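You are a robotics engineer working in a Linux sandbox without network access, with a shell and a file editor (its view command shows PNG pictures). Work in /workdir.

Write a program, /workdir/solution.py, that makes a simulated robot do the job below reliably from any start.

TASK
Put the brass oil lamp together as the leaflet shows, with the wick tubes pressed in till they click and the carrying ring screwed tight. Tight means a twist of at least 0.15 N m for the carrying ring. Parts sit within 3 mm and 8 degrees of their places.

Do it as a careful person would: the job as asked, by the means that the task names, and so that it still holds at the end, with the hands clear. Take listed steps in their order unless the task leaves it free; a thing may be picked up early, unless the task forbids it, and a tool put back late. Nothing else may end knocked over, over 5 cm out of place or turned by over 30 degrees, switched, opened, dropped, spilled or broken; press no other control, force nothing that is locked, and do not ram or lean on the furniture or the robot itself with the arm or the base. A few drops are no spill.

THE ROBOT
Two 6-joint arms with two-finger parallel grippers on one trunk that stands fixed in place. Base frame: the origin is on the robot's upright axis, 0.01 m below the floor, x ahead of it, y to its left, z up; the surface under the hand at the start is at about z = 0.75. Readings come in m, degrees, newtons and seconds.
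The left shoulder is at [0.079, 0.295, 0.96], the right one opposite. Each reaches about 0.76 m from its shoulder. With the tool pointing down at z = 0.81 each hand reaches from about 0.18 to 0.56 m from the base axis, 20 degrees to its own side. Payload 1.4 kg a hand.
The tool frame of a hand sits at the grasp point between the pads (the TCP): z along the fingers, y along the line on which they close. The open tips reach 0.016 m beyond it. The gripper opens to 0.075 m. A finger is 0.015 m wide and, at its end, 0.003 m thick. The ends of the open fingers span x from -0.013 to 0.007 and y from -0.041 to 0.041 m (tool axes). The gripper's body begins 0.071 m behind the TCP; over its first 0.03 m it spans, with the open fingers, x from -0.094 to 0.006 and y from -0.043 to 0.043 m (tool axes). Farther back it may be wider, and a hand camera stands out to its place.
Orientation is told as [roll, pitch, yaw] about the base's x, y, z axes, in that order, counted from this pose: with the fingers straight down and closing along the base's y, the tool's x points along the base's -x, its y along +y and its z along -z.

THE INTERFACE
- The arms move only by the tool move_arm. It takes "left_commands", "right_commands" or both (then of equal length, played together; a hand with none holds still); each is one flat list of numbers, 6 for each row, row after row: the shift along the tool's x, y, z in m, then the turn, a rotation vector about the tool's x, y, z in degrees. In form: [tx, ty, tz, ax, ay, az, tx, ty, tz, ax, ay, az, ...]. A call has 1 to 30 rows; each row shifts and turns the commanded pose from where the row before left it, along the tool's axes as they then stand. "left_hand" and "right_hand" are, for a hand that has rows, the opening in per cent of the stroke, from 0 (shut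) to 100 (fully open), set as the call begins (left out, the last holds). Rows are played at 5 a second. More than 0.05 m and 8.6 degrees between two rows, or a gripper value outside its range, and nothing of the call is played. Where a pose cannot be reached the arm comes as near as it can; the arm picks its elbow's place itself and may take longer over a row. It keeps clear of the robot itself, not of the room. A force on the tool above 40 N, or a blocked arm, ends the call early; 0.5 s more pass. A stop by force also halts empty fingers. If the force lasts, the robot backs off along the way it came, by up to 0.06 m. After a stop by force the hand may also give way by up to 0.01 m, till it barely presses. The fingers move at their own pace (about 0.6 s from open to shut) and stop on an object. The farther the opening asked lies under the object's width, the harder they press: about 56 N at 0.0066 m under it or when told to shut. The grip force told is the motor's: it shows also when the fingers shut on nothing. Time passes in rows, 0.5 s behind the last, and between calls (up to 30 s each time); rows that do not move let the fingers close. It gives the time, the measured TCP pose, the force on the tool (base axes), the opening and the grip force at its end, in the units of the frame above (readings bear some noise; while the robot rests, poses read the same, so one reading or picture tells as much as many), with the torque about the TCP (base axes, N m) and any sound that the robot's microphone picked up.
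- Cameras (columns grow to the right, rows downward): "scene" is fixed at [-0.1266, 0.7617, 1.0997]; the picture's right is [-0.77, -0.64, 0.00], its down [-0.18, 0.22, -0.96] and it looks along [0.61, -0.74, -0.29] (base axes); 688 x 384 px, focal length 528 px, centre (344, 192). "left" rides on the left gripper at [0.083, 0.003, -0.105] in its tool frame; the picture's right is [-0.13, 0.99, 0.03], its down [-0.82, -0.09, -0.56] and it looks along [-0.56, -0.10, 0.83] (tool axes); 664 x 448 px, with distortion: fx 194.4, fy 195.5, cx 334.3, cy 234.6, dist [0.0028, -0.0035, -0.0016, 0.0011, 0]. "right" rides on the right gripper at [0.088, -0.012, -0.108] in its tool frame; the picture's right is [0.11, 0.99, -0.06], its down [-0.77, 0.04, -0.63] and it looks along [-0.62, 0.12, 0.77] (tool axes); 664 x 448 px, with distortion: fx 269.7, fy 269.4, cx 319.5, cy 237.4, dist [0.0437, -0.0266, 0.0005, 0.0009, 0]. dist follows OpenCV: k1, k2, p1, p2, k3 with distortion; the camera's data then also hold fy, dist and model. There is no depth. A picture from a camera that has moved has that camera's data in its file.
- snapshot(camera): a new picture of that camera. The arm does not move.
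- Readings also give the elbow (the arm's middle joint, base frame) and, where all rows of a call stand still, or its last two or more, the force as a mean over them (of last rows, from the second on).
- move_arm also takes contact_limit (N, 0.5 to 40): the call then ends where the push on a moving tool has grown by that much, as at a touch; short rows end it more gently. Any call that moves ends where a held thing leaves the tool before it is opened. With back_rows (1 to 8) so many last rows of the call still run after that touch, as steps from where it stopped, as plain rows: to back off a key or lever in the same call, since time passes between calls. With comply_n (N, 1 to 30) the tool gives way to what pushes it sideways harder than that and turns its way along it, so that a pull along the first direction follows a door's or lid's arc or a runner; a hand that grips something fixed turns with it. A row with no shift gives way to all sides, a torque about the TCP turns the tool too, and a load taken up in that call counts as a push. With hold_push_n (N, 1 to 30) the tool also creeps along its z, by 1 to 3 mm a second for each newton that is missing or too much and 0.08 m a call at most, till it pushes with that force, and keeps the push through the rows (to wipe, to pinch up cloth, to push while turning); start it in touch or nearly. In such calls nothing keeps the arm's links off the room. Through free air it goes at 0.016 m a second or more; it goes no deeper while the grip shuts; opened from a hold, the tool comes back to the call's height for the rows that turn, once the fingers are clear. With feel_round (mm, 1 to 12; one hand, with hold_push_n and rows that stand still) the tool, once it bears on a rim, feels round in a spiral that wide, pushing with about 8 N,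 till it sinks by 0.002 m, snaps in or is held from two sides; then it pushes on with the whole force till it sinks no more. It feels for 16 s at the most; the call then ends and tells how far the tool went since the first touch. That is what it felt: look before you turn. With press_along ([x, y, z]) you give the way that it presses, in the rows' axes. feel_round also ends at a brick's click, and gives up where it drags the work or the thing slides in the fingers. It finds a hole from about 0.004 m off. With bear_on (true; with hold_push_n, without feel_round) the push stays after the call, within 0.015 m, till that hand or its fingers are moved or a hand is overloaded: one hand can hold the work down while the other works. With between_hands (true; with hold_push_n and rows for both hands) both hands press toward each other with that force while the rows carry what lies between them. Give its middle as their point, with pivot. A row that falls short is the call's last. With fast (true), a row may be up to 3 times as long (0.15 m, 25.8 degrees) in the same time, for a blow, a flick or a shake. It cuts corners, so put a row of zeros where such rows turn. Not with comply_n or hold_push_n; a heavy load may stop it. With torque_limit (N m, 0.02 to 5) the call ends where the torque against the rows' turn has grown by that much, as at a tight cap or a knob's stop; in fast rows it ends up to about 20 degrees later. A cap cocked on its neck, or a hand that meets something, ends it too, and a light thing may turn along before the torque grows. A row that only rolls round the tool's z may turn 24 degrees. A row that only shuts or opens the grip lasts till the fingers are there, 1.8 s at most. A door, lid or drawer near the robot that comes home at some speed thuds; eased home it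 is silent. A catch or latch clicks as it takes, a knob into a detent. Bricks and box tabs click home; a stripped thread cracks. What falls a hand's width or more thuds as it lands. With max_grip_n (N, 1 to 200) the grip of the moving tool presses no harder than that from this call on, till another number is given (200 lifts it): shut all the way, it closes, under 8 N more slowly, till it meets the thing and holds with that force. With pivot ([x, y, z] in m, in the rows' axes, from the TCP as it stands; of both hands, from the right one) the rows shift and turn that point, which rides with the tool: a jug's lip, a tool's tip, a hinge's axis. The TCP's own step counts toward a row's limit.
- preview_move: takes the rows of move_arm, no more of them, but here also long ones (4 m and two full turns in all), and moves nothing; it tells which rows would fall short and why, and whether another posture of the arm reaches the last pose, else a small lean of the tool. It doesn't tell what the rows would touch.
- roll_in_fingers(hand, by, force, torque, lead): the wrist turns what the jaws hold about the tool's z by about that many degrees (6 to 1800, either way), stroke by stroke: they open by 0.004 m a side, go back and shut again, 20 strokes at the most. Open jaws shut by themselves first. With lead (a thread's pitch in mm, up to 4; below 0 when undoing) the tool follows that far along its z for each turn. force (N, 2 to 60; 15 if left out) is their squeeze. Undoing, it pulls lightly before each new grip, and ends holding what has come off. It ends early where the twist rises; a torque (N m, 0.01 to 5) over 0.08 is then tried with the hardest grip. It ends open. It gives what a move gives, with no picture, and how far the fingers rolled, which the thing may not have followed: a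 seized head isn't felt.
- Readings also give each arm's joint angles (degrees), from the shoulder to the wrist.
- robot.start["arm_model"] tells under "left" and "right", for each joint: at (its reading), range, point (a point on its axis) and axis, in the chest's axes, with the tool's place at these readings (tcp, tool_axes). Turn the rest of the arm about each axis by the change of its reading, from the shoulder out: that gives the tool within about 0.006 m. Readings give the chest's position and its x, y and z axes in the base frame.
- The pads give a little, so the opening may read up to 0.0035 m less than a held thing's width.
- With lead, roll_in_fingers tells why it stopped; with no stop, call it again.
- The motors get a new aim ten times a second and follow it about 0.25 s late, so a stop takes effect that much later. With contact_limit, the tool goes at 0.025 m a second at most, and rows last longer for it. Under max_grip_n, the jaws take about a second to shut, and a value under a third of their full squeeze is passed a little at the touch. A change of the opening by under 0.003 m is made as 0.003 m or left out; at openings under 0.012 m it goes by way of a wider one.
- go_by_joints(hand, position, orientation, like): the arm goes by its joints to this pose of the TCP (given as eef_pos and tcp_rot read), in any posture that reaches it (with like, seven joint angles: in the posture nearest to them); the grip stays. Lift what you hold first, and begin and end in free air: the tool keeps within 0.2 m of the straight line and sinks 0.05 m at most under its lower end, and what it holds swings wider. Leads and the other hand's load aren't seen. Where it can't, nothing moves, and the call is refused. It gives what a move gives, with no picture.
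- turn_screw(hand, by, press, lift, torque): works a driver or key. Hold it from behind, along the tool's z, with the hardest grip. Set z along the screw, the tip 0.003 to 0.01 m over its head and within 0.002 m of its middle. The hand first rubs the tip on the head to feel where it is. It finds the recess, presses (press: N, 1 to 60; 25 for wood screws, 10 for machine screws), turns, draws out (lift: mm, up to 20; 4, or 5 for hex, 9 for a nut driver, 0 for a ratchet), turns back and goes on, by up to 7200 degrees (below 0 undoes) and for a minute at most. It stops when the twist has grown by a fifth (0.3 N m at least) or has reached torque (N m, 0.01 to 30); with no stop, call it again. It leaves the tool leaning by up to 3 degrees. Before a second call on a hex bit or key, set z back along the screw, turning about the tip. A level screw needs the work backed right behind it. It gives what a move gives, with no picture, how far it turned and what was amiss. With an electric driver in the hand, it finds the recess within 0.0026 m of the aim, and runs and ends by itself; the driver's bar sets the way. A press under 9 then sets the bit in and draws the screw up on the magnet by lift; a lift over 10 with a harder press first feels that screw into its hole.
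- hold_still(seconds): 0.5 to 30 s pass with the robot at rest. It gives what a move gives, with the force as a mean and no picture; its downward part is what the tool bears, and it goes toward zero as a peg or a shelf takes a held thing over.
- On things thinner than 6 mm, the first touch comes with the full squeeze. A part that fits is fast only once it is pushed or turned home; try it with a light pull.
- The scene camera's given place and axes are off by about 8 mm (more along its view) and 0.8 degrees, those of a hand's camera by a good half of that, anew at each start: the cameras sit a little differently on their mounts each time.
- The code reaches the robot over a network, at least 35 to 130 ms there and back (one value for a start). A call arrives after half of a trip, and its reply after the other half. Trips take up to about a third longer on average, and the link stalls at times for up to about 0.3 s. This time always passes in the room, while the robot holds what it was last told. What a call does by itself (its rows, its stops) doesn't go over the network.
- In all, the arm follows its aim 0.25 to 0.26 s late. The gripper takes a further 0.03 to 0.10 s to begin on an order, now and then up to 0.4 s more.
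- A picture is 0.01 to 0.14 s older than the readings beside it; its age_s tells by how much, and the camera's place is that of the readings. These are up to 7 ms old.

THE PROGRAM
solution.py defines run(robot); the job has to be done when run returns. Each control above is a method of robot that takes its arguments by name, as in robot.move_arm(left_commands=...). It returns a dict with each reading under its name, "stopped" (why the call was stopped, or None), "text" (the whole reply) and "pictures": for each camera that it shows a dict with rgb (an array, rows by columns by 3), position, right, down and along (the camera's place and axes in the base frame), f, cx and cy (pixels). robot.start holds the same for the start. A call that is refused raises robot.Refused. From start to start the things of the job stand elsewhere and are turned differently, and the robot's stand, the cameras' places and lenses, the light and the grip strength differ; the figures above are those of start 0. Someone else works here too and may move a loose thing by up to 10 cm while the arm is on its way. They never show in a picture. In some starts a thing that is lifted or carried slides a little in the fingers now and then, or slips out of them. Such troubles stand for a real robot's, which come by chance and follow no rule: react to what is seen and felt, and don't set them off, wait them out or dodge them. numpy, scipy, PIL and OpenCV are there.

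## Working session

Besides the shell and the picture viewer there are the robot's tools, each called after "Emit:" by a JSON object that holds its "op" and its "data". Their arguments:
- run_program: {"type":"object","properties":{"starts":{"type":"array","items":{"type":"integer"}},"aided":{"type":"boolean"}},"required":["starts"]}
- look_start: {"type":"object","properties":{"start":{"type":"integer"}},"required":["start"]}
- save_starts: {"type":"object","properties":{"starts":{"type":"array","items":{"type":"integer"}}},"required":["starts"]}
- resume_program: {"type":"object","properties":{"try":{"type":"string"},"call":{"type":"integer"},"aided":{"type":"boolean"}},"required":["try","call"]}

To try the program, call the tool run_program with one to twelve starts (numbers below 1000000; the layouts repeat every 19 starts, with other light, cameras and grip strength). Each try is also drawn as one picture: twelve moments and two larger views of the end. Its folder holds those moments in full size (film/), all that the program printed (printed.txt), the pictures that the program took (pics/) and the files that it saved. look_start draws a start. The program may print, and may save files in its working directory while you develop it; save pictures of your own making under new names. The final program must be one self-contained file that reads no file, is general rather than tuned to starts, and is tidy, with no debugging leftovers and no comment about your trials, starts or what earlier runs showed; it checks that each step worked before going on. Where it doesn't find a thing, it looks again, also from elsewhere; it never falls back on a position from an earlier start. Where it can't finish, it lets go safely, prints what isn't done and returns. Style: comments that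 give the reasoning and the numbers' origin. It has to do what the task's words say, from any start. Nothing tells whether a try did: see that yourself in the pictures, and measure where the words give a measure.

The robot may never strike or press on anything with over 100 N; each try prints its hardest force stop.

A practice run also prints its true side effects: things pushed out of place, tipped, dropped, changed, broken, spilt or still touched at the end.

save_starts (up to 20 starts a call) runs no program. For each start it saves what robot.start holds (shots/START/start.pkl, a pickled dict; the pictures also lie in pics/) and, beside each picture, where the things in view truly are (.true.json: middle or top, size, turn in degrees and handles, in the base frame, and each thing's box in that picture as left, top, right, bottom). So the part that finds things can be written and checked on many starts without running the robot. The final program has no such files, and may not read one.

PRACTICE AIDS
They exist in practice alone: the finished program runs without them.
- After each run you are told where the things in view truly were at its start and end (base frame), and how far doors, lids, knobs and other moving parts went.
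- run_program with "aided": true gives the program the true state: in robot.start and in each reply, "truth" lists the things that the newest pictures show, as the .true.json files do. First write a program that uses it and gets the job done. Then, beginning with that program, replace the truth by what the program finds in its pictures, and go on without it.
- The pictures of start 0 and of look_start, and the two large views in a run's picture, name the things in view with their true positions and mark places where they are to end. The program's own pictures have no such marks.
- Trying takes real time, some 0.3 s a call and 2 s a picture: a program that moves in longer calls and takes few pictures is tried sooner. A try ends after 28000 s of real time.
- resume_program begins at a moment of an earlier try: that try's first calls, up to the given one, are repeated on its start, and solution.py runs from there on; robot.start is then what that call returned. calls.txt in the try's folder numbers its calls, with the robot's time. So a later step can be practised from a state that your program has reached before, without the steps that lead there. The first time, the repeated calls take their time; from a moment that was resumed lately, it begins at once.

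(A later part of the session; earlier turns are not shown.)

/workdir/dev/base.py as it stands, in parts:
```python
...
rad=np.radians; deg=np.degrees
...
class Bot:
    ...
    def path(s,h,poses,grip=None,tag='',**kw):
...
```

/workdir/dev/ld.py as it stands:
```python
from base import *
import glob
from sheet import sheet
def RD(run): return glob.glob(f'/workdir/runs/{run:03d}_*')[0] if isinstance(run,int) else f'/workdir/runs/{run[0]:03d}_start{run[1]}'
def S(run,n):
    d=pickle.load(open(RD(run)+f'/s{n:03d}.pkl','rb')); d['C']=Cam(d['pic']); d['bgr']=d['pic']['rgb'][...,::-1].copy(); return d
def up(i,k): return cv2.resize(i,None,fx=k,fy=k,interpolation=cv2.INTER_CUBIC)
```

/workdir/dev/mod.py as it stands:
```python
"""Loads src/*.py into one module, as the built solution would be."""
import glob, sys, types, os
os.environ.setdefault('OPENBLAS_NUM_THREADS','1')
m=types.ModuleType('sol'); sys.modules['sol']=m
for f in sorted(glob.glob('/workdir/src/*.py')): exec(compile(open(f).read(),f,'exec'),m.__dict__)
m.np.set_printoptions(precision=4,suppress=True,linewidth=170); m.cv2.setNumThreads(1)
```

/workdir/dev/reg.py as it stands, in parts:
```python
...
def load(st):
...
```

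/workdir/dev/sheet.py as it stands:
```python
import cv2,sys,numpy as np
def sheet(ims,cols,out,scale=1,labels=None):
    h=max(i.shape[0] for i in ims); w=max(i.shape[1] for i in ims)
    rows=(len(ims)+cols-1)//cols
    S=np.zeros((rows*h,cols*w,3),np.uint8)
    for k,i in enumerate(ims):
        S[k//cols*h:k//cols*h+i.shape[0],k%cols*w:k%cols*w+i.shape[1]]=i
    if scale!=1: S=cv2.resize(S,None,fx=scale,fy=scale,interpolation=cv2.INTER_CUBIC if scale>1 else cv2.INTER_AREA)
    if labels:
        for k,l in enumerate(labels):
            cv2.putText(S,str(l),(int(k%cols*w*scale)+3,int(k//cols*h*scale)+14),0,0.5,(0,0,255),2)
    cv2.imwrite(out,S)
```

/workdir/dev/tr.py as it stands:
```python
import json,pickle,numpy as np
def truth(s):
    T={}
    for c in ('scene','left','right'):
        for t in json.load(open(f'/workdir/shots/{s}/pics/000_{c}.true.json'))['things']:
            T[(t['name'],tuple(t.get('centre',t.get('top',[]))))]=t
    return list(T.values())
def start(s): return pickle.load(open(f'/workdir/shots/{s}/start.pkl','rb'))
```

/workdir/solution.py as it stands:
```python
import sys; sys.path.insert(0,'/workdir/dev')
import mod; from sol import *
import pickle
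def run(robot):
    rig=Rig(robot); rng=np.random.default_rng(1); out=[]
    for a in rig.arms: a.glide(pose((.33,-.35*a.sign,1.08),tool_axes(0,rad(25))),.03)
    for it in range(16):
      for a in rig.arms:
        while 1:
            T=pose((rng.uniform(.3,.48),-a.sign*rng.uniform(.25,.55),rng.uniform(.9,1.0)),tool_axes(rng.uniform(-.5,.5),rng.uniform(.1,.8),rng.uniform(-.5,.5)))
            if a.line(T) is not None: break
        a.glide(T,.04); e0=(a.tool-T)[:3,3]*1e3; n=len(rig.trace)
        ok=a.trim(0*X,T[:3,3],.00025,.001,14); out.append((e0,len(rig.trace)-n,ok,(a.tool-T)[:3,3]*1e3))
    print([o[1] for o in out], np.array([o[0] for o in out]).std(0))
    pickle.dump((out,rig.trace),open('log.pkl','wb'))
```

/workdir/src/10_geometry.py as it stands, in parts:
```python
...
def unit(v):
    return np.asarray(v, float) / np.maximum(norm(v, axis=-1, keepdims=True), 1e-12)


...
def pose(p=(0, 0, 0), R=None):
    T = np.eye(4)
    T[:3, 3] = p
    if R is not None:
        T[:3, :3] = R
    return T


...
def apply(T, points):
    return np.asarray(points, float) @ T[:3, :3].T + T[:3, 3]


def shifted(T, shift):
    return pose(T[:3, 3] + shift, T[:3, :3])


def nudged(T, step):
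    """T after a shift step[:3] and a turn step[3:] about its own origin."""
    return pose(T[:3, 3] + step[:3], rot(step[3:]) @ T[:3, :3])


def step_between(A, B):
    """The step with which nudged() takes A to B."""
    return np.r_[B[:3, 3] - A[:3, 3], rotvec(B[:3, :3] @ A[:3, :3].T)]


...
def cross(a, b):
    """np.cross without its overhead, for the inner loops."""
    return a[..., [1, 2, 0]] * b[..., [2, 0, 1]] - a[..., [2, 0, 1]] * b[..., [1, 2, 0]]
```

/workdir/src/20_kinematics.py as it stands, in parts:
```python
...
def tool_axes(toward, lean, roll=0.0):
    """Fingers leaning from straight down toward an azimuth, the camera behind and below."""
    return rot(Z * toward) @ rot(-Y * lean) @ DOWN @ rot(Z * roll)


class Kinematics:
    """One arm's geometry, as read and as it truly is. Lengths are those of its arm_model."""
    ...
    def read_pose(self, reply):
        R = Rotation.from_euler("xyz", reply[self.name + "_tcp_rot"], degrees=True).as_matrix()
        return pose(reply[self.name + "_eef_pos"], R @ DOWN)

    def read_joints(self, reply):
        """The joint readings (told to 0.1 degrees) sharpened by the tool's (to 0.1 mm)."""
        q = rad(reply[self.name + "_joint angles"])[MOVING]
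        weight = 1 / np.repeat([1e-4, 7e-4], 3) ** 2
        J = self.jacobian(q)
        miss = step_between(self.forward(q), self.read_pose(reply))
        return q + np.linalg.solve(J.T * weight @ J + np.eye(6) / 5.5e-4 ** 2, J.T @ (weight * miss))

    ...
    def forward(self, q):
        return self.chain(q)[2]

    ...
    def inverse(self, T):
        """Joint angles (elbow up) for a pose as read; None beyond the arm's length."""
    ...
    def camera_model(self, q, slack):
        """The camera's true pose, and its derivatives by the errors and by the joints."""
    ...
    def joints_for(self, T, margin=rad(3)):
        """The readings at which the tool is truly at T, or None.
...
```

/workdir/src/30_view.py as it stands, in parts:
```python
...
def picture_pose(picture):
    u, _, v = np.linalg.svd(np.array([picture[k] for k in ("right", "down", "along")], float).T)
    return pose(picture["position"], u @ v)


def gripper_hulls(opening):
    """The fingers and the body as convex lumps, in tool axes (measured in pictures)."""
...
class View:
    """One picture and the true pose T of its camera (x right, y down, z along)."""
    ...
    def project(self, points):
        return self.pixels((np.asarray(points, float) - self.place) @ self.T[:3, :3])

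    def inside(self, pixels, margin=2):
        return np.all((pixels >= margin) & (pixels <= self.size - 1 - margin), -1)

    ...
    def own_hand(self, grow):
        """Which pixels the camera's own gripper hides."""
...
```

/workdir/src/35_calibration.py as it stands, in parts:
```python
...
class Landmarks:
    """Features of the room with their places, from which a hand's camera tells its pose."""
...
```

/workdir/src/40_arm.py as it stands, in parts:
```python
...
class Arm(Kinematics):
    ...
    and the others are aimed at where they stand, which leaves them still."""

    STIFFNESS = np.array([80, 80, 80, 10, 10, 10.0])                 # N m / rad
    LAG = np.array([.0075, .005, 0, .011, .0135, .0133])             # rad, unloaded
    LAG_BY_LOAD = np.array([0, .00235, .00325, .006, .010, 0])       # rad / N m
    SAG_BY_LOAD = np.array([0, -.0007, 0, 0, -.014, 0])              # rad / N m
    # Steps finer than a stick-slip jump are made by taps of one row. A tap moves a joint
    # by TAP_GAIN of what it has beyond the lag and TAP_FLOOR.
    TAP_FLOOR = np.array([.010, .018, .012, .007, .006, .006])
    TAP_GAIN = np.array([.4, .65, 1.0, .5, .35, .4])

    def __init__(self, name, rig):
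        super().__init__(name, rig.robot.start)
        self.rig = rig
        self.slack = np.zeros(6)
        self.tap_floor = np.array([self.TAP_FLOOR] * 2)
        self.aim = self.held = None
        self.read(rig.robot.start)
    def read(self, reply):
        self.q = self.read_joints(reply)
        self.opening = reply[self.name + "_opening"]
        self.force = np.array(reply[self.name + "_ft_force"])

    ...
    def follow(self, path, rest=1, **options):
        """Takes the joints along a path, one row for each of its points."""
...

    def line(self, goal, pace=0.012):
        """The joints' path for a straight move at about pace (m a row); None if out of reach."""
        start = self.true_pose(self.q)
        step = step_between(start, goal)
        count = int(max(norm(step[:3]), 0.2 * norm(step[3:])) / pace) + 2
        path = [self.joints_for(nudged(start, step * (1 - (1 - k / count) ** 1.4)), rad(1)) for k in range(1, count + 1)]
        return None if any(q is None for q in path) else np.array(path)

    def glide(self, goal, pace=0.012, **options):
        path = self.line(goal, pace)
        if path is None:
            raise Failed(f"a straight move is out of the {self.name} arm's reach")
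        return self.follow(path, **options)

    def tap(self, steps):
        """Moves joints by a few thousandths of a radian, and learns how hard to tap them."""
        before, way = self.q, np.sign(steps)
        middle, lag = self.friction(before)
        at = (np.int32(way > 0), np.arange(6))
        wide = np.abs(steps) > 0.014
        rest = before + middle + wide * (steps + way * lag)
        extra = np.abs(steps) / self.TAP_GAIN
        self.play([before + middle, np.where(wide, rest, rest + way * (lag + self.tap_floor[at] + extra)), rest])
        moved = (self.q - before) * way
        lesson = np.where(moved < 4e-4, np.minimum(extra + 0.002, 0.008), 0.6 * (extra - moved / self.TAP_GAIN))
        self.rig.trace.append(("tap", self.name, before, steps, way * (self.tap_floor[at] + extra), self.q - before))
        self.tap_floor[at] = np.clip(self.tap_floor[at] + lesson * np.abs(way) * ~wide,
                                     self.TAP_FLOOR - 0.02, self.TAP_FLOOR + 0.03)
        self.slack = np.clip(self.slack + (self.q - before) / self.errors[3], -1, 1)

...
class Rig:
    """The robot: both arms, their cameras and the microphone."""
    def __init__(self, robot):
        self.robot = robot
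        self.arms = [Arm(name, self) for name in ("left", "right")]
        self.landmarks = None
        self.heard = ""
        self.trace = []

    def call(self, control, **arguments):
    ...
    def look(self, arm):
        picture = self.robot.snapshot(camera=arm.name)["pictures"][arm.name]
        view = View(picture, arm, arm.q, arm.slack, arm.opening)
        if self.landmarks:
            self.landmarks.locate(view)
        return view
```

Emit:
{"op": "run_program", "data": {"starts": [2]}}

```text
start 2: the program ran to its end; ended at 239 s after 168 calls; force stops 0; side effects: none; picture: runs/010_start2/film.png
truly, at the start (base frame, m): lamp foot middle [0.612, 0.007, 0.829], turned -92.0 degrees; brass baluster middle [0.664, 0.429, 0.753], turned -7.0 degrees; drip dish middle [0.698, 0.244, 0.74], turned -26.0 degrees; ribbed ball middle [0.394, 0.339, 0.741], turned 165.0 degrees; four-spout oil font middle [0.483, -0.184, 0.749], turned 36.0 degrees; font lid middle [0.553, 0.103, 0.741], turned 72.0 degrees; snuffer cap middle [0.473, 0.085, 0.744], turned -15.0 degrees; snuffer cap middle [0.488, 0.043, 0.744], turned -164.0 degrees; snuffer cap middle [0.544, 0.194, 0.744], turned 123.0 degrees; snuffer cap middle [0.65, 0.346, 0.744], turned -86.0 degrees; shade arm middle [0.713, 0.031, 0.751], turned -84.0 degrees; brass shield middle [0.559, -0.351, 0.772], turned 175.0 degrees; brass shield middle [0.616, -0.356, 0.772], turned -100.0 degrees; wick tube middle [0.594, 0.216, 0.739], turned -99.0 degrees; wick tube middle [0.586, 0.272, 0.739], turned 179.0 degrees; wick tube middle [0.478, 0.16, 0.739], turned -99.0 degrees
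truly, at the end (base frame, m): lamp foot middle [0.612, 0.007, 0.829], turned -92.0 degrees; brass baluster middle [0.664, 0.429, 0.753], turned -7.0 degrees; drip dish middle [0.698, 0.244, 0.74], turned -26.0 degrees; ribbed ball middle [0.394, 0.339, 0.741], turned 165.0 degrees; four-spout oil font middle [0.483, -0.184, 0.749], turned 36.0 degrees; font lid middle [0.553, 0.103, 0.741], turned 72.0 degrees; snuffer cap middle [0.473, 0.085, 0.744], turned -15.0 degrees; snuffer cap middle [0.488, 0.043, 0.744], turned -164.0 degrees; snuffer cap middle [0.544, 0.194, 0.744], turned 123.0 degrees; snuffer cap middle [0.65, 0.346, 0.744], turned -86.0 degrees; shade arm middle [0.713, 0.031, 0.751], turned -84.0 degrees; brass shield middle [0.559, -0.351, 0.772], turned 175.0 degrees; brass shield middle [0.616, -0.356, 0.772], turned -100.0 degrees; wick tube middle [0.594, 0.216, 0.739], turned -99.0 degrees; wick tube middle [0.586, 0.272, 0.739], turned 179.0 degrees; wick tube middle [0.478, 0.16, 0.739], turned -99.0 degrees
[1, 3, 0, 1, 4, 2, 4, 2, 3, 3, 3, 1, 2, 14, 10, 2, 2, 6, 3, 6, 8, 6, 5, 5, 4, 5, 11, 2, 2, 3, 2, 7] [1.4141 0.8731 1.0308]
```

```bash
cd /workdir/dev && cat > t_tap.py <<'E'
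import pickle,numpy as np,sys
np.set_printoptions(precision=1,suppress=True,linewidth=170)
out,T=pickle.load(open('/workdir/runs/010_start2/log.pkl','rb'))
print([int(o[2]) for o in out])
k=0
for o in out:
    if o[1]>=10:
        print('--',o[0],o[3])
        for t in T[k:k+o[1]]: print(t[3][[1,3,4]]*1e3,t[4][[1,3,4]]*1e3,t[5]*1e3)
    k+=o[1]
for j in (1,3,4):
  for s in (1,-1):
    a=np.array([(t[4][j]*s,t[5][j]*s) for t in T if 0<t[3][j]*s<.014])*1e3; a=a[np.argsort(a[:,0])]
    print(j,s,' '.join('%.0f:%.1f'%tuple(x) for x in a))
E
python t_tap.py
```

```text
[1, 1, 1, 1, 1, 1, 1, 1, 1, 1, 1, 1, 1, 0, 1, 1, 1, 1, 1, 1, 1, 1, 1, 1, 1, 1, 1, 1, 1, 1, 1, 1]
-- [-2.9  0.5 -1. ] [-0.4  0.2 -0.1]
[  0.  -12.3  -5.9] [  0.  -32.9 -20.2] [  0.6  -1.5   1.  -11.1  -5.4   2.5]
[ 0.  -2.9 -3. ] [  0.  -15.6 -12.7] [-0.1 -0.4 -0.2 -1.4 -2.9 -0.3]
[ 0.  -1.5  0. ] [  0.  -14.5   0. ] [ 0.8  0.1 -0.1 -0.1  0.3  0.2]
[ 0.  -1.4  0. ] [  0.  -19.3   0. ] [ 0.7 -0.3  0.7 -4.6  1.2  0.3]
[0.  2.7 0. ] [ 0. 12.  0.] [ 1.   0.7 -1.3  1.7 -0.2  0.2]
[0. 3. 0.] [ 0.  13.9  0. ] [-1.3 -0.7  1.  -0.3 -1.5 -0.4]
[0. 3. 0.] [ 0.  21.9  0. ] [ 0.9 -0.1  0.3  5.5  0.5  0. ]
[ 0.  -2.3  0. ] [  0.  -17.2   0. ] [-0.9 -0.  -0.2 -0.4 -0.6 -0.1]
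[ 0.  -2.3  0. ] [  0.  -19.4   0. ] [ 1.7  0.3 -0.3 -4.9  1.8  0.4]
[0.  1.2 0. ] [ 0.  15.1  0. ] [-0.3  0.4 -1.   2.  -0.4 -0.2]
[0.  1.4 0. ] [ 0.  14.7  0. ] [-0.2  0.1  0.1 -0.   0.  -0.1]
[0.  1.4 0. ] [ 0.  19.6  0. ] [-0.3 -0.4  1.   6.1  0.   0.2]
[ 0.  -4.6  0. ] [  0.  -20.9   0. ] [-0.9  0.  -0.  -1.7 -1.4 -0.1]
[ 0.  -4.6  0. ] [  0.  -24.5   0. ] [ 2.  -0.5  0.  -2.8  1.1 -0.1]
-- [-0.3  0.7  0.8] [ 0.2  0.  -0.8]
[ 2.3 -1.1 -3.8] [ 20.4 -12.  -15.9] [-1.4  0.3 -0.1  2.  -1.9  3.5]
[ 0.  -3.2 -2.9] [  0.  -20.4 -16.6] [-1.7  0.2 -1.2  0.1 -3.4  1. ]
[ 2.7 -1.9  0. ] [ 26.6 -25.8   0. ] [ 0.2  4.3  1.  -7.1 -0.1  0.1]
[0.  3.5 0. ] [ 0.  14.2  0. ] [ 1.3 -0.1  0.1  0.1  0.2  0.5]
[0.  3.4 0. ] [ 0.  22.1  0. ] [ 0.  -0.2  0.2  7.2  0.2 -0.1]
[ 0. -2.  0.] [  0.  -19.8   0. ] [ 0.3  0.2  0.  -7.1 -0.3 -0.5]
[0.  3.1 0. ] [ 0. 17.  0.] [ 0.3  0.2 -0.1  3.2  0.1  0.1]
[0.  1.7 0. ] [ 0. 14.  0.] [-0.2  0.   0.1  5.3  0.2 -0.2]
[ 0.  -3.4  0. ] [  0.  -16.5   0. ] [-0.6 -0.1 -0.4 -1.8  0.1  0.5]
[ 0.  -3.4  0. ] [  0.  -18.4   0. ] [ 0.1 -0.5  0.6 -4.6 -0.2  0.1]
-- [ 0.4 -0.4  0.4] [ 0.2 -0.2  0.2]
[0.  1.3 2.9] [ 0.  11.3 14.2] [-0.6  0.7  0.2  5.4  1.6  0. ]
[ 0.  -4.2  1.4] [  0.  -16.1  12.1] [-0.6  0.  -0.2 -0.5  2.2 -1.3]
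[ 0.  -4.2 -1.1] [  0.  -20.5  -9.9] [-2.8 -0.3  0.6 -3.  -1.8 -0.1]
[ 0.  -3.  -1.2] [  0.  -19.6  -8.9] [-1.4 -0.   0.2 -1.6 -0.3  0.3]
[ 0.  -1.7 -1.2] [  0.  -18.6 -14.3] [ 0.4 -0.1 -0.2 -0.2 -3.8 -0.4]
[ 0.  -1.5  1.6] [  0.  -23.6  11.3] [ 0.4  0.4 -0.4 -4.2  2.4  0.1]
[0.  2.6 1.7] [ 0.   9.1 10.1] [-1.5  0.3 -0.1  0.3  0.1 -0.7]
[0.  2.6 0.8] [ 0.  16.3 14.3] [1.9 0.  0.3 2.2 3.2 0.6]
[ 0.   2.  -1.9] [  0.   15.6 -11.9] [-1.5 -0.4 -0.2  5.2 -2.  -0. ]
[ 0.  -3.1 -1.9] [  0.  -23.6 -11.8] [ 0.2 -0.5  0.1 -5.5 -1.5 -0.2]
[ 0.   0.5 -1.5] [  0.    8.8 -11.4] [-0.7  0.5  0.3  0.6 -3.   0.2]
1 1 20:0.3 21:0.6 22:0.0 22:5.3 24:15.5 24:6.9 26:6.9 27:4.3 27:7.3 28:2.5 31:11.8
1 -1 19:3.1 20:3.6 20:4.2 21:4.7 21:2.0 21:4.1 22:6.3 23:7.6 23:8.5 24:4.8 24:4.6 25:6.0 26:15.2 26:7.3 26:11.4 28:10.4 28:8.1 32:12.6
3 1 9:0.6 9:0.1 9:0.3 10:3.0 11:1.8 11:-0.1 11:5.4 11:1.6 12:2.7 12:1.7 12:-0.1 12:1.5 13:1.7 14:2.0 14:-0.3 14:5.3 14:0.1 15:1.9 15:-0.0 15:2.0 16:5.2 16:1.8 16:2.0 16:2.8 16:-0.3 16:-0.1 16:2.2 17:3.2 17:4.3 17:3.8 18:2.0 18:4.2 18:-0.2 19:1.0 20:6.1 20:5.4 20:6.9 21:3.8 22:1.5 22:5.5 22:7.2 22:2.3 25:5.4 25:6.2
3 -1 9:0.5 10:-0.9 10:1.8 11:1.0 12:-2.0 13:2.2 13:2.7 13:0.7 13:0.3 13:-3.8 14:2.7 14:2.2 14:0.5 14:-0.8 14:-1.4 14:-0.1 14:1.5 15:0.1 15:2.2 16:4.7 16:1.4 16:0.1 16:0.5 16:1.8 17:4.0 17:0.4 17:1.4 18:4.6 19:0.2 19:1.1 19:-0.4 19:4.6 19:1.1 19:4.9 20:1.6 20:7.1 20:12.2 20:7.1 20:1.2 20:-0.1 20:3.0 21:3.0 21:1.2 21:1.6 21:0.8 21:6.8 21:1.7 21:1.2 21:1.8 21:1.7 21:2.8 21:0.6 22:2.6 22:2.0 22:5.3 23:6.8 23:5.8 23:4.1 23:5.2 23:2.8 23:2.4 23:5.1 23:3.2 24:5.5 24:4.2 24:5.9 25:2.8 25:3.9 25:0.4 26:7.1 26:5.1 27:4.0 27:7.1 33:11.1 34:8.2 36:8.8
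4 1 6:1.4 8:-0.6 9:-0.1 9:0.4 9:1.3 10:-1.4 10:2.0 10:0.1 11:-0.1 11:1.8 11:1.7 11:2.4 12:2.2 13:1.8 13:3.4 13:3.7 14:2.6 14:0.1 14:1.6 14:3.2 15:3.1 15:0.9 15:1.6 15:1.3 16:6.4 16:1.9 16:3.2 17:2.7 17:2.7 17:7.2 19:4.0 19:3.5 20:4.8 21:5.4 21:3.4 21:7.4 22:6.7 25:5.0
4 -1 7:3.3 7:1.7 7:1.5 8:1.7 8:-0.5 8:1.7 8:2.0 8:1.9 9:0.3 10:1.8 10:2.1 10:1.5 11:1.9 11:3.0 12:1.5 12:2.0 13:2.9 13:2.1 14:1.7 14:3.8 14:2.0 16:1.9 17:3.4 18:3.6 19:6.2 20:5.3 20:5.6 20:5.4 20:5.5 21:6.4 27:7.2 32:15.2 35:10.4 39:12.1
```

```bash
cd /workdir/dev && cat > t_cal2.py <<'E'
import mod; from sol import *; import sol, pickle, sys, time, tr
from ld import RD
for st in (0,2,13):
  s0=tr.start(st); D=[pickle.load(open(RD((5,st))+f'/s{n:03d}.pkl','rb')) for n in range(2,92)]
  for mode in (0,1):
    K={h:Kinematics(h,s0) for h in('left','right')}; V=[]; prev={h:K[h].read_joints(s0) for h in K}
    for h,a in K.items():
        M=np.array([step_between(a.mount,inv(a.forward(a.read_joints(d['last'])))@picture_pose(d['pic'])) for d in D if d['cam']==h])
        M2=np.array([step_between(a.mount,inv(a.read_pose(d['last']))@picture_pose(d['pic'])) for d in D if d['cam']==h])
        if mode: print(h,M.mean(0)*1e3,M.std(0)*1e3,M2.std(0)*1e3)
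        a.mount=nudged(a.mount,M.mean(0))
        if mode:
            Q=np.array([a.inverse(picture_pose(d['pic'])@inv(a.mount))-rad(d['last'][h+'_joint angles'])[MOVING] for d in D if d['cam']==h]); print('  vs joints',Q.mean(0)*1e3,Q.std(0)*1e3)
            Q=np.array([step_between(picture_pose(d['pic'])@inv(a.mount),a.read_pose(d['last'])) for d in D if d['cam']==h]); print('  vs pose',Q.std(0)*1e3)
    for d in D:
        a=K[d['cam']]; q=a.inverse(picture_pose(d['pic'])@inv(a.mount)) if mode else a.read_joints(d['last']); V.append(View(d['pic'],a,q,np.clip((q-prev[a.name])/.01,-1,1))); prev[a.name]=q
    L=Landmarks(V[::2],True); print(st,mode,len(L.points),'extra',L.extra.std(0)*1e3)
  for a in K.values(): print('  ',' | '.join(' '.join('%.1f'%x for x in r) for r in a.errors*1e3))
E
python t_cal2.py
```

```text
0 0 1212 extra [1.0188 0.2962 0.2286 0.3484 0.6574 0.3164]
left [ 0.0961  0.0047 -0.1153  0.3262  0.3671  0.3495] [0.1176 0.1377 0.1232 0.7476 0.5591 0.5654] [0.1481 0.1583 0.1281 0.716  0.6054 0.592 ]
  vs joints [ 0.2011 -0.4436  0.5844 -0.6601  0.0662  0.124 ] [0.59   0.6269 0.7999 0.7963 0.7266 0.6608]
  vs pose [0.1482 0.1542 0.1384 0.5456 0.5795 0.5056]
right [ 0.0468 -0.2366 -0.1083 -0.8615  1.379  -0.6234] [0.1492 0.095  0.1223 0.7826 0.5498 0.6202] [0.1826 0.145  0.1173 0.9572 0.7644 0.5384]
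  vs joints [ 0.0006 -0.5108  0.4596 -0.7045  0.0083 -0.0718] [0.6707 0.6446 1.1191 0.9224 0.7607 0.6452]
  vs pose [0.1577 0.138  0.1277 0.5968 0.5269 0.5688]
0 1 1214 extra [1.0018 0.2978 0.2107 0.339  0.6393 0.3226]
   -7.8 -3.3 12.2 39.0 0.9 48.5 | -1.4 -1.8 -3.6 -4.3 0.9 0.4 | 0.0 0.7 0.2 4.7 12.1 0.0 | 2.8 1.2 0.5 0.9 1.9 1.0 | 0.0 0.0 0.0 1.7 0.5 0.0 | 3.0 -0.4 -1.2 1.8 2.9 0.0
   8.5 5.1 2.3 2.4 -2.6 -23.2 | -1.1 1.7 -0.3 7.8 -8.6 -0.5 | 0.0 0.7 0.3 5.9 12.4 0.0 | 3.0 1.0 0.6 1.0 1.8 1.4 | 0.0 0.0 0.0 1.9 0.6 0.0 | -3.0 0.4 1.2 -1.1 -2.9 0.0
2 0 1271 extra [0.7171 0.3821 0.2757 0.5084 0.6    0.3581]
left [-0.0101  0.4037  0.2775  0.5719 -0.4236  0.4521] [0.1677 0.1272 0.1479 0.4721 1.0421 0.5401] [0.1828 0.1531 0.1721 0.6484 1.1254 0.5922]
  vs joints [ 0.027   0.0341 -0.1519  0.1822 -0.4161 -0.1661] [0.6484 1.1126 0.9204 0.787  0.5736 0.6276]
  vs pose [0.1492 0.1393 0.2318 0.9816 0.7389 0.5467]
right [ 0.1804 -0.1375  0.0237  0.8279 -1.1447 -1.2759] [0.1407 0.1522 0.1095 0.9183 0.6831 0.4666] [0.1631 0.1696 0.1483 1.0473 0.6723 0.5795]
  vs joints [ 0.1642  0.268  -0.0807  0.0987  0.5688  0.2999] [0.6009 1.0546 1.777  0.8221 0.5483 0.5914]
  vs pose [0.1902 0.1795 0.1417 0.6293 0.9515 0.5615]
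2 1 1265 extra [0.6659 0.4567 0.2984 0.4633 0.5423 0.4115]
   -14.4 6.8 1.5 33.4 -3.9 50.6 | -2.0 -0.5 -1.7 0.5 3.2 0.2 | 0.0 0.7 0.4 5.5 12.2 0.0 | 2.9 1.2 0.7 1.1 1.7 1.2 | 0.0 0.0 0.0 1.6 0.6 0.0 | 3.9 2.5 -1.0 3.1 -2.2 0.0
   6.6 1.5 2.4 -39.0 -37.8 -41.1 | -4.4 2.6 -2.3 -0.7 0.3 0.8 | 0.0 0.6 0.4 5.7 12.6 0.0 | 2.8 0.8 0.7 0.8 1.8 1.5 | 0.0 0.0 0.0 1.8 0.6 0.0 | -3.9 -2.5 1.0 -2.5 2.2 0.0
13 0 1072 extra [1.0805 0.3281 0.2948 0.4776 0.5994 0.3268]
left [ 0.1207 -0.1594 -0.1929 -0.1333  0.3891  0.0805] [0.1122 0.1238 0.1251 0.8258 0.6963 0.4714] [0.1344 0.1616 0.1387 0.9789 0.787  0.542 ]
  vs joints [-0.0245 -0.2848  0.5381 -0.6138 -0.5513 -0.0463] [0.6715 0.57   0.7813 0.8741 0.7345 0.613 ]
  vs pose [0.1533 0.1298 0.15   0.6467 0.6207 0.5566]
right [-0.123  -0.0416 -0.1175 -0.232   1.4979  0.1687] [0.1345 0.1219 0.1613 0.6774 0.7487 0.5612] [0.1647 0.1511 0.177  0.7537 0.7283 0.6565]
  vs joints [-0.058  -0.3272  0.828  -0.7521  0.6036 -0.0289] [0.5747 1.018  1.7083 1.16   0.6333 0.6429]
  vs pose [0.1474 0.1284 0.2138 0.6031 0.5253 0.5939]
13 1 1072 extra [1.08   0.3668 0.3114 0.4282 0.5333 0.2882]
   19.1 5.0 3.9 6.3 36.7 -42.1 | -6.3 -0.7 4.1 -0.4 0.6 -0.3 | 0.0 0.8 0.3 4.9 12.8 0.0 | 2.7 1.1 0.6 1.0 1.6 1.1 | 0.0 0.0 0.0 1.7 0.5 0.0 | -4.0 -2.4 1.3 -1.0 -3.9 0.0
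   -2.5 -1.1 1.2 60.8 18.8 -13.3 | -1.2 -2.0 -6.0 -0.9 -2.0 -0.7 | 0.0 0.8 0.3 6.0 13.4 0.0 | 2.9 1.0 0.4 0.9 1.4 1.2 | 0.0 0.0 0.0 1.8 0.5 0.0 | 4.0 2.4 -1.3 0.2 3.9 0.0
```

```bash
cd /workdir/dev && cat ../runs/005_start0/solution.py && python - <<'E'
import tr,numpy as np
np.set_printoptions(precision=2,suppress=True,linewidth=170)
for s in range(20):
    r=tr.start(s); f=[t for t in tr.truth(s) if t['name']=='lamp foot'][0]
    print(s,np.array(r['left_eef_pos']),np.array(r['left_tcp_rot']).round(),np.array(r['right_eef_pos']),np.array(r['right_tcp_rot']).round(),f['centre'][:2],f['foot_top_z'],[round(r['pictures'][c]['f']) for c in('left','right')])
E
```

```text
import sys; sys.path.insert(0,'/workdir/dev')
from base import *
def run(robot):
    b=Bot(robot); rng=np.random.default_rng(1)
    try:
        for h in SG: b.go(h,[.25,-SG[h]*.45,1.0],tool(-SG[h]*35,10))
        b.snap('scene')
        for h in SG:
            Q=[]
            while len(Q)<45:
                az=rng.uniform(-15,50)*SG[h]; r=rng.uniform(.2,.55); z=rng.uniform(.87,1.03)
                p=np.array([.06+r*np.cos(rad(az)),-SG[h]*.3+r*np.sin(rad(az)),z])
                if abs(p[1])<.25 and p[0]>.33 and z<1.0: continue
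                R=Rz(rad(az))@Ry(-rad(rng.uniform(-20,30)))@Rx(rad(rng.uniform(-30,30)))@DOWN@Rz(rad(rng.uniform(-110,110)))
                q=ik(h,p,R)
                if ok(q,4): Q.append(q)
            q=b.q(h)
            while Q:
                q=Q.pop(int(np.argmin([np.linalg.norm((q-x)*[3,3,3,1,1,.5]) for x in Q])))
                b.joints(h,q); b.path(h,[b.cmd[h]]); b.snap(h)
            b.go(h,[.25,-SG[h]*.45,1.0],tool(-SG[h]*35,10))
    finally: b.save()
0 [0.33 0.21 0.97] [-0.  0. -0.] [ 0.31 -0.13  0.99] [1. 0. 1.] [0.554, 0.048] [0.75, 0.956] [194, 270]
1 [0.28 0.18 1.01] [-1.  0. -0.] [ 0.31 -0.12  0.96] [-1.  1.  1.] [0.4, 0.023] [0.74, 0.945] [236, 239]
2 [0.27 0.46 1.  ] [0. 1. 1.] [ 0.36 -0.22  0.95] [ 0. -0.  1.] [0.612, 0.007] [0.731, 0.926] [220, 289]
3 [0.28 0.44 0.96] [0. 2. 1.] [ 0.31 -0.13  0.99] [-0. -0.  1.] [0.538, -0.064] [0.744, 0.948] [201, 186]
4 [0.3  0.4  0.96] [0. 1. 1.] [ 0.31 -0.29  0.96] [1. 0. 0.] [0.465, -0.083] [0.744, 0.941] [205, 221]
5 [0.31 0.12 0.96] [-1.  0. -1.] [ 0.29 -0.16  1.  ] [0. 0. 0.] [0.406, -0.049] [0.745, 0.938] [284, 165]
6 [0.3  0.15 0.97] [-0.  0. -0.] [ 0.3  -0.13  0.97] [1. 0. 1.] [0.446, 0.036] [0.748, 0.943] [194, 183]
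7 [0.32 0.08 0.95] [-1.  0. -1.] [ 0.32 -0.23  0.95] [1. 0. 0.] [0.467, -0.085] [0.732, 0.935] [242, 207]
8 [0.3  0.14 0.99] [-1.  0. -1.] [ 0.3  -0.14  1.01] [1. 0. 1.] [0.483, 0.059] [0.741, 0.943] [193, 205]
9 [0.28 0.43 0.97] [0. 1. 1.] [ 0.28 -0.19  1.02] [1. 0. 0.] [0.535, -0.071] [0.75, 0.945] [176, 193]
10 [0.32 0.35 0.95] [0. 1. 1.] [ 0.32 -0.46  0.95] [ 0. -0. -1.] [0.433, -0.212] [0.731, 0.932] [208, 196]
11 [0.27 0.45 1.01] [0. 0. 1.] [ 0.3  -0.15  0.96] [1. 0. 1.] [0.514, 0.037] [0.742, 0.948] [217, 164]
12 [0.32 0.1  0.97] [-1.  0. -1.] [ 0.29 -0.16  0.99] [1. 0. 1.] [0.529, 0.039] [0.746, 0.951] [208, 171]
13 [0.36 0.17 0.95] [-0.  0. -1.] [ 0.37 -0.2   0.95] [1. 0. 1.] [0.534, -0.019] [0.732, 0.938] [234, 236]
14 [0.3  0.13 0.96] [ 0.  1. -1.] [ 0.29 -0.16  1.01] [1. 0. 0.] [0.466, 0.017] [0.738, 0.942] [178, 306]
15 [0.29 0.42 0.97] [0. 1. 1.] [ 0.32 -0.23  0.97] [1. 0. 0.] [0.482, -0.103] [0.747, 0.945] [256, 186]
16 [0.29 0.42 0.97] [0. 1. 1.] [ 0.34 -0.21  0.97] [1. 0. 1.] [0.496, -0.051] [0.748, 0.95] [232, 173]
17 [0.29 0.42 0.96] [0. 1. 0.] [ 0.33 -0.21  0.97] [1. 0. 0.] [0.574, -0.169] [0.745, 0.943] [279, 205]
18 [0.26 0.47 0.97] [0. 1. 1.] [ 0.3  -0.15  0.97] [1. 0. 0.] [0.462, 0.01] [0.749, 0.95] [213, 214]
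19 [0.34 0.2  0.97] [ 0.  0. -1.] [ 0.31 -0.12  0.99] [-0. -0.  1.] [0.554, 0.048] [0.75, 0.956] [216, 200]
```

```bash
cd /workdir/dev && cat > design.py <<'E'
import mod; from sol import *; import tr, t_cal
s0=tr.start(14); a=Kinematics('right',s0); pic=s0['pictures']['right']; pic=dict(pic,f=260,fy=260)
rng=np.random.default_rng(0); C=[]
G=np.stack(np.meshgrid(np.arange(.2,.8,.05),np.arange(-.55,.11,.05),[.75]),-1).reshape(-1,3)
while len(C)<1500:
    az=rng.uniform(-30,50); r=rng.uniform(.18,.52); z=rng.uniform(1.01,1.06)
    p=np.array([.06+r*np.cos(rad(az)),-.3+r*np.sin(rad(az)),z])
    R=rot(Z*rad(az))@rot(-Y*rad(rng.uniform(-25,40)))@rot(X*rad(rng.uniform(-35,35)))@DOWN@rot(Z*rad(rng.uniform(-110,110)))
    q=a.joints_for(pose(p,R),rad(4))
    if q is None: continue
    q=rad(deg(q).round()); T=a.forward(q); v=View(pic,a,q,0*q)
    pts=apply(T,np.vstack(gripper_hulls(.075)+[[(.1,0,-.1)]]))
    if pts[:,2].min()<.99 or pts[:,0].max()>.58: continue
    px=v.project(G); ins=v.inside(px,10); m=v.own_hand(6); vis=ins.copy(); k=px[ins].astype(int); vis[ins]=~m[k[:,1],k[:,0]]
    _,D,J=a.camera_model(q,0*q); W=np.linalg.inv(J@np.diag(Landmarks.LEFT_OVER**2)@J.T+np.diag([4e-4]*3+[7e-4]*3)**2)
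    D=D*ERROR_SPREAD.ravel(); ray=unit(v.place-G)
    C.append((q,vis*(ray[:,2]**2),D.T@W@D,ray))
# work poses
M=0;n=0
while n<200:
    q=a.joints_for(pose((rng.uniform(.3,.65),rng.uniform(-.5,.1),rng.uniform(.76,.97)),tool_axes(rng.uniform(-.5,.9),rng.uniform(0,.9),0)))
    if q is None: continue
    T,D,J=a.camera_model(q,0*q); D=(D[:3]+np.cross(D[3:].T,.13*T[:3,2]).T)*ERROR_SPREAD.ravel(); D[:,30:]=0; D[:,0]=0; M=M+D.T@D/200; n+=1
def score(S):
    H=np.eye(36)+sum(C[k][2] for k in S); vis=np.array([C[k][1] for k in S]); cov=vis.sum(0)
    return np.sqrt(np.trace(M@np.linalg.inv(H)))*1e3, np.mean(1/(.3+cov))
f=lambda S:np.dot(score(S),[1,1.5])
S=list(range(15)); best=f(S)
for it in range(30000):
    S2=list(S); S2[rng.integers(15)]=rng.integers(len(C))
    Q=np.array([C[k][0] for k in S2]); d=norm((Q[:,None]-Q)*[2,2,2,1,1,.6],axis=2)+9*np.eye(15)
    if d.min()<.6: continue
    b=f(S2)
    if b<best: S,best=S2,b
print(score(S),score(range(15)))
Q=[C[k][0] for k in S]; park=a.joints_for(pose((.25,-.45,1.03),tool_axes(rad(-35),rad(10)))); print(deg(park))
def length(o): P=np.array([park]+[Q[k] for k in o]+[park]); return np.abs(np.diff(P,axis=0)*[1.5,1.5,1.5,1,1,1]).max(1).sum()
o=list(range(15))
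for it in range(20000):
    i,j=sorted(rng.integers(0,16,2)); o2=o[:i]+o[i:j][::-1]+o[j:]
    if length(o2)<length(o)+.3*rng.random()*(1-it/15000): o=o2
print([tuple(int(x) for x in deg(Q[k]).round()) for k in o],length(o))
print(sum(C[k][1]>0 for k in S).reshape(-1,len(np.arange(.2,.8,.05))))
E
python design.py
```

```text
(np.float64(0.6256102875124337), np.float64(0.23050121632852505)) (np.float64(1.3899040674289276), np.float64(0.3655599070082569))
[-38.1049  -5.2333  96.9958  77.804   89.4466  -3.0578]
[(-29, -15, 123, 71, 47, 57), (-23, -32, 114, 77, 111, 65), (37, -49, 133, 56, 91, 85), (10, 6, 97, 43, 65, 94), (30, 18, 89, 50, 56, 83), (-14, 31, 48, 84, 95, 104), (27, 42, 32, 77, 90, 49), (-25, 42, 36, 81, 84, -71), (45, 49, 35, 80, 131, -74), (41, 41, 40, 82, 91, -69), (67, -7, 114, 83, 127, -50), (12, -11, 123, 57, 140, -66), (-4, -1, 107, 56, 130, -57), (2, 6, 101, 40, 109, -90), (-41, -36, 116, 76, 60, -69)] 19.198621771937624
[[ 5  3  4  4  4  4  6  6  7  8  9  8  8]
 [ 6  7  6  5  6  7  7  7  7  8  8  9  9]
 [ 5  7  7  7  5  5  7  7  8  9  9  9 10]
 [ 5  8  7  7  7  6  7  8  9  8  7  7  9]
 [ 5  6  8  8  9  8  9  9  8  7  7  8  8]
 [ 4  6 10  9  8  8  8 10  9  8  8  8  8]
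 [ 5  7 10  9  7  8  8  9 11  9  7  8  5]
 [ 7  9 10  7  7  7  7  9  8  8  8  9  7]
 [ 9  8 10  7  7  7  7 10  8  8  8  8  8]
 [ 9  9 10  9  9  7  8 10  9  9  9  8  7]
 [ 8 10 10  9  8  7  8 10  9  9  9  9  8]
 [ 6  7  8  7  6  7  8 11 10  9  9  8  8]
 [ 5  5  5  4  6  6  9  9  9  9  8  8  8]
 [ 4  5  4  4  4  6  8  8  8  7  8  7  8]]
```

```bash
cd /workdir && python - <<'E'
import re
s=open('src/40_arm.py').read()
s=s.replace('''        self.rig.trace.append(("tap", self.name, before, steps, way * (self.tap_floor[at] + extra), self.q - before))
''','').replace('''        self.trace = []
''','')
s=s.replace('''self.slack = np.clip(self.slack + (self.q - before) / self.errors[3], -1, 1)''','''self.slack = np.clip(self.slack + way * np.maximum(moved, 0) / self.errors[3], -1, 1)''')
s=s.replace("np.array([.010, .018, .012, .007, .006, .006])","np.array([.010, .016, .012, .011, .007, .006])")
s=s.replace("np.array([.4, .65, 1.0, .5, .35, .4])","np.array([.4, .75, 1.0, .42, .4, .4])")
s=s.replace("np.minimum(extra + 0.002, 0.008), 0.6 * (extra","np.minimum(extra, 0.004), 0.35 * (extra")
s=s.replace('''    def line(self''','''    def sweep(self, start, goal):
        """The path that is straight in the joints, in rows of 0.045 m and 8 degrees at most."""
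        marks = [self.forward(start + (goal - start) * t) for t in np.linspace(0, 1, 5)]
        steps = np.array([step_between(a, b) for a, b in zip(marks, marks[1:])])
        count = int(4 * max(norm(steps[:, :3], axis=1).max() / 0.045, norm(steps[:, 3:], axis=1).max() / rad(8))) + 1
        shares = np.cumsum(np.r_[0.5, np.ones(count - 1), 0.5, 0.2])
        return start + np.outer(shares / shares[-1], goal - start)

    def line(self''')
open('src/40_arm.py','w').write(s)
E
cat > dev/harness.py <<'E'
import mod; from sol import *; import sol, pickle, time, traceback, os
class Proxy:
    def __init__(s,robot,n=0): s._r=robot; s.n=n; s.start=robot.start; s.Refused=robot.Refused; s.last=robot.start; s.truth=robot.start.get('truth'); s.f=open('replies.pkl','ab')
    def __getattr__(s,name):
        f=getattr(s._r,name)
        def g(**k):
            r=f(**k); s.n+=1
            if 'left_eef_pos' in r: s.last=r
            if r.get('truth'): s.truth=r['truth']
            pickle.dump((s.n,name,k,{a:b for a,b in r.items() if a!='pictures'}),s.f); s.f.flush()
            odd={a:b for a,b in r.items() if not a.startswith(('left_','right_','chest','time_s','text','pictures','truth','arm_model')) and b is not None}
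            if odd: log('   ',name,odd)
            return r
        return g
P=[None]
def log(*a):
    p=P[0]
    with open('log.txt','a') as f: print('%d %.0fs'%(p.n,p.last['time_s']) if p else '',*a,file=f)
sol.log=log
def begin(robot):
    P[0]=Proxy(robot); return P[0]
class Pick(pickle.Pickler):
    def persistent_id(s,o): return 'robot' if isinstance(o,Proxy) else None
class Unpick(pickle.Unpickler):
    def persistent_load(s,i): return P[0]
def dump(o,name):
    with open(name,'wb') as f: Pick(f).dump(o)
def load(name): return Unpick(open(name,'rb')).load()
def checkpoint(o,name): dump((P[0].n,o),f'ck_{name}.pkl'); log('checkpoint',name)
def resume(robot,path):
    begin(robot); n,o=load('/workdir/runs/'+path); P[0].n=n; return o
SURVEY=[(-29, -15, 123, 71, 47, 57), (-23, -32, 114, 77, 111, 65), (37, -49, 133, 56, 91, 85), (10, 6, 97, 43, 65, 94), (30, 18, 89, 50, 56, 83), (-14, 31, 48, 84, 95, 104), (27, 42, 32, 77, 90, 49), (-25, 42, 36, 81, 84, -71), (45, 49, 35, 80, 131, -74), (41, 41, 40, 82, 91, -69), (67, -7, 114, 83, 127, -50), (12, -11, 123, 57, 140, -66), (-4, -1, 107, 56, 130, -57), (2, 6, 101, 40, 109, -90), (-41, -36, 116, 76, 60, -69)]
PARK=(-38,-5,97,78,90,0)
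E
cat > solution.py <<'E'
import sys; sys.path.insert(0,'/workdir/dev')
from harness import *
def run(robot):
    rig=Rig(begin(robot)); V=[]
    for a in rig.arms:
        T=shifted(a.tool,0*X); T[2,3]=1.01; a.glide(T,.03); a.follow(a.sweep(a.q,rad(PARK)))
    for a in rig.arms:
        for q in SURVEY: a.follow(a.sweep(a.q,rad(q))); V.append(rig.look(a))
        a.follow(a.sweep(a.q,rad(PARK)))
    t=time.process_time(); rig.landmarks=Landmarks(V,True); log(time.process_time()-t,len(rig.landmarks.points))
    checkpoint(rig,'cal')
E
cd dev; python - <<'E'
from harness import *; import tr
a=Kinematics('right',tr.start(0)); Q=rad([PARK]+SURVEY+[PARK])
H=np.vstack(gripper_hulls(.075)+[[(.1,0,-.1)]])
for p,q in zip(Q,Q[1:]):
    A=np.vstack([apply(a.forward(p+(q-p)*t),H) for t in np.linspace(0,1,20)]); print(A.min(0).round(2),A.max(0).round(2))
E
```

```text
[ 0.16 -0.54  0.98] [ 0.35 -0.24  1.15]
[ 0.13 -0.44  0.98] [ 0.34 -0.23  1.18]
[ 0.09 -0.44  0.99] [ 0.3  -0.1   1.18]
[ 0.09 -0.28  0.99] [ 0.5  -0.06  1.18]
[ 0.29 -0.25  0.99] [0.5  0.06 1.17]
[ 0.29 -0.48  0.99] [0.57 0.06 1.17]
[ 0.37 -0.48  1.03] [0.59 0.01 1.19]
[ 0.37 -0.6   1.  ] [0.61 0.01 1.19]
[ 0.39 -0.6   1.  ] [0.62 0.08 1.18]
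[ 0.35 -0.13  0.99] [0.55 0.08 1.18]
[ 0.13 -0.22  1.  ] [0.5  0.07 1.17]
[ 0.13 -0.42  1.  ] [ 0.38 -0.05  1.16]
[ 0.23 -0.49  1.  ] [ 0.44 -0.26  1.16]
[ 0.26 -0.49  0.99] [ 0.52 -0.26  1.15]
[ 0.1  -0.51  0.99] [ 0.52 -0.26  1.19]
[ 0.09 -0.54  1.01] [ 0.34 -0.3   1.19]
```

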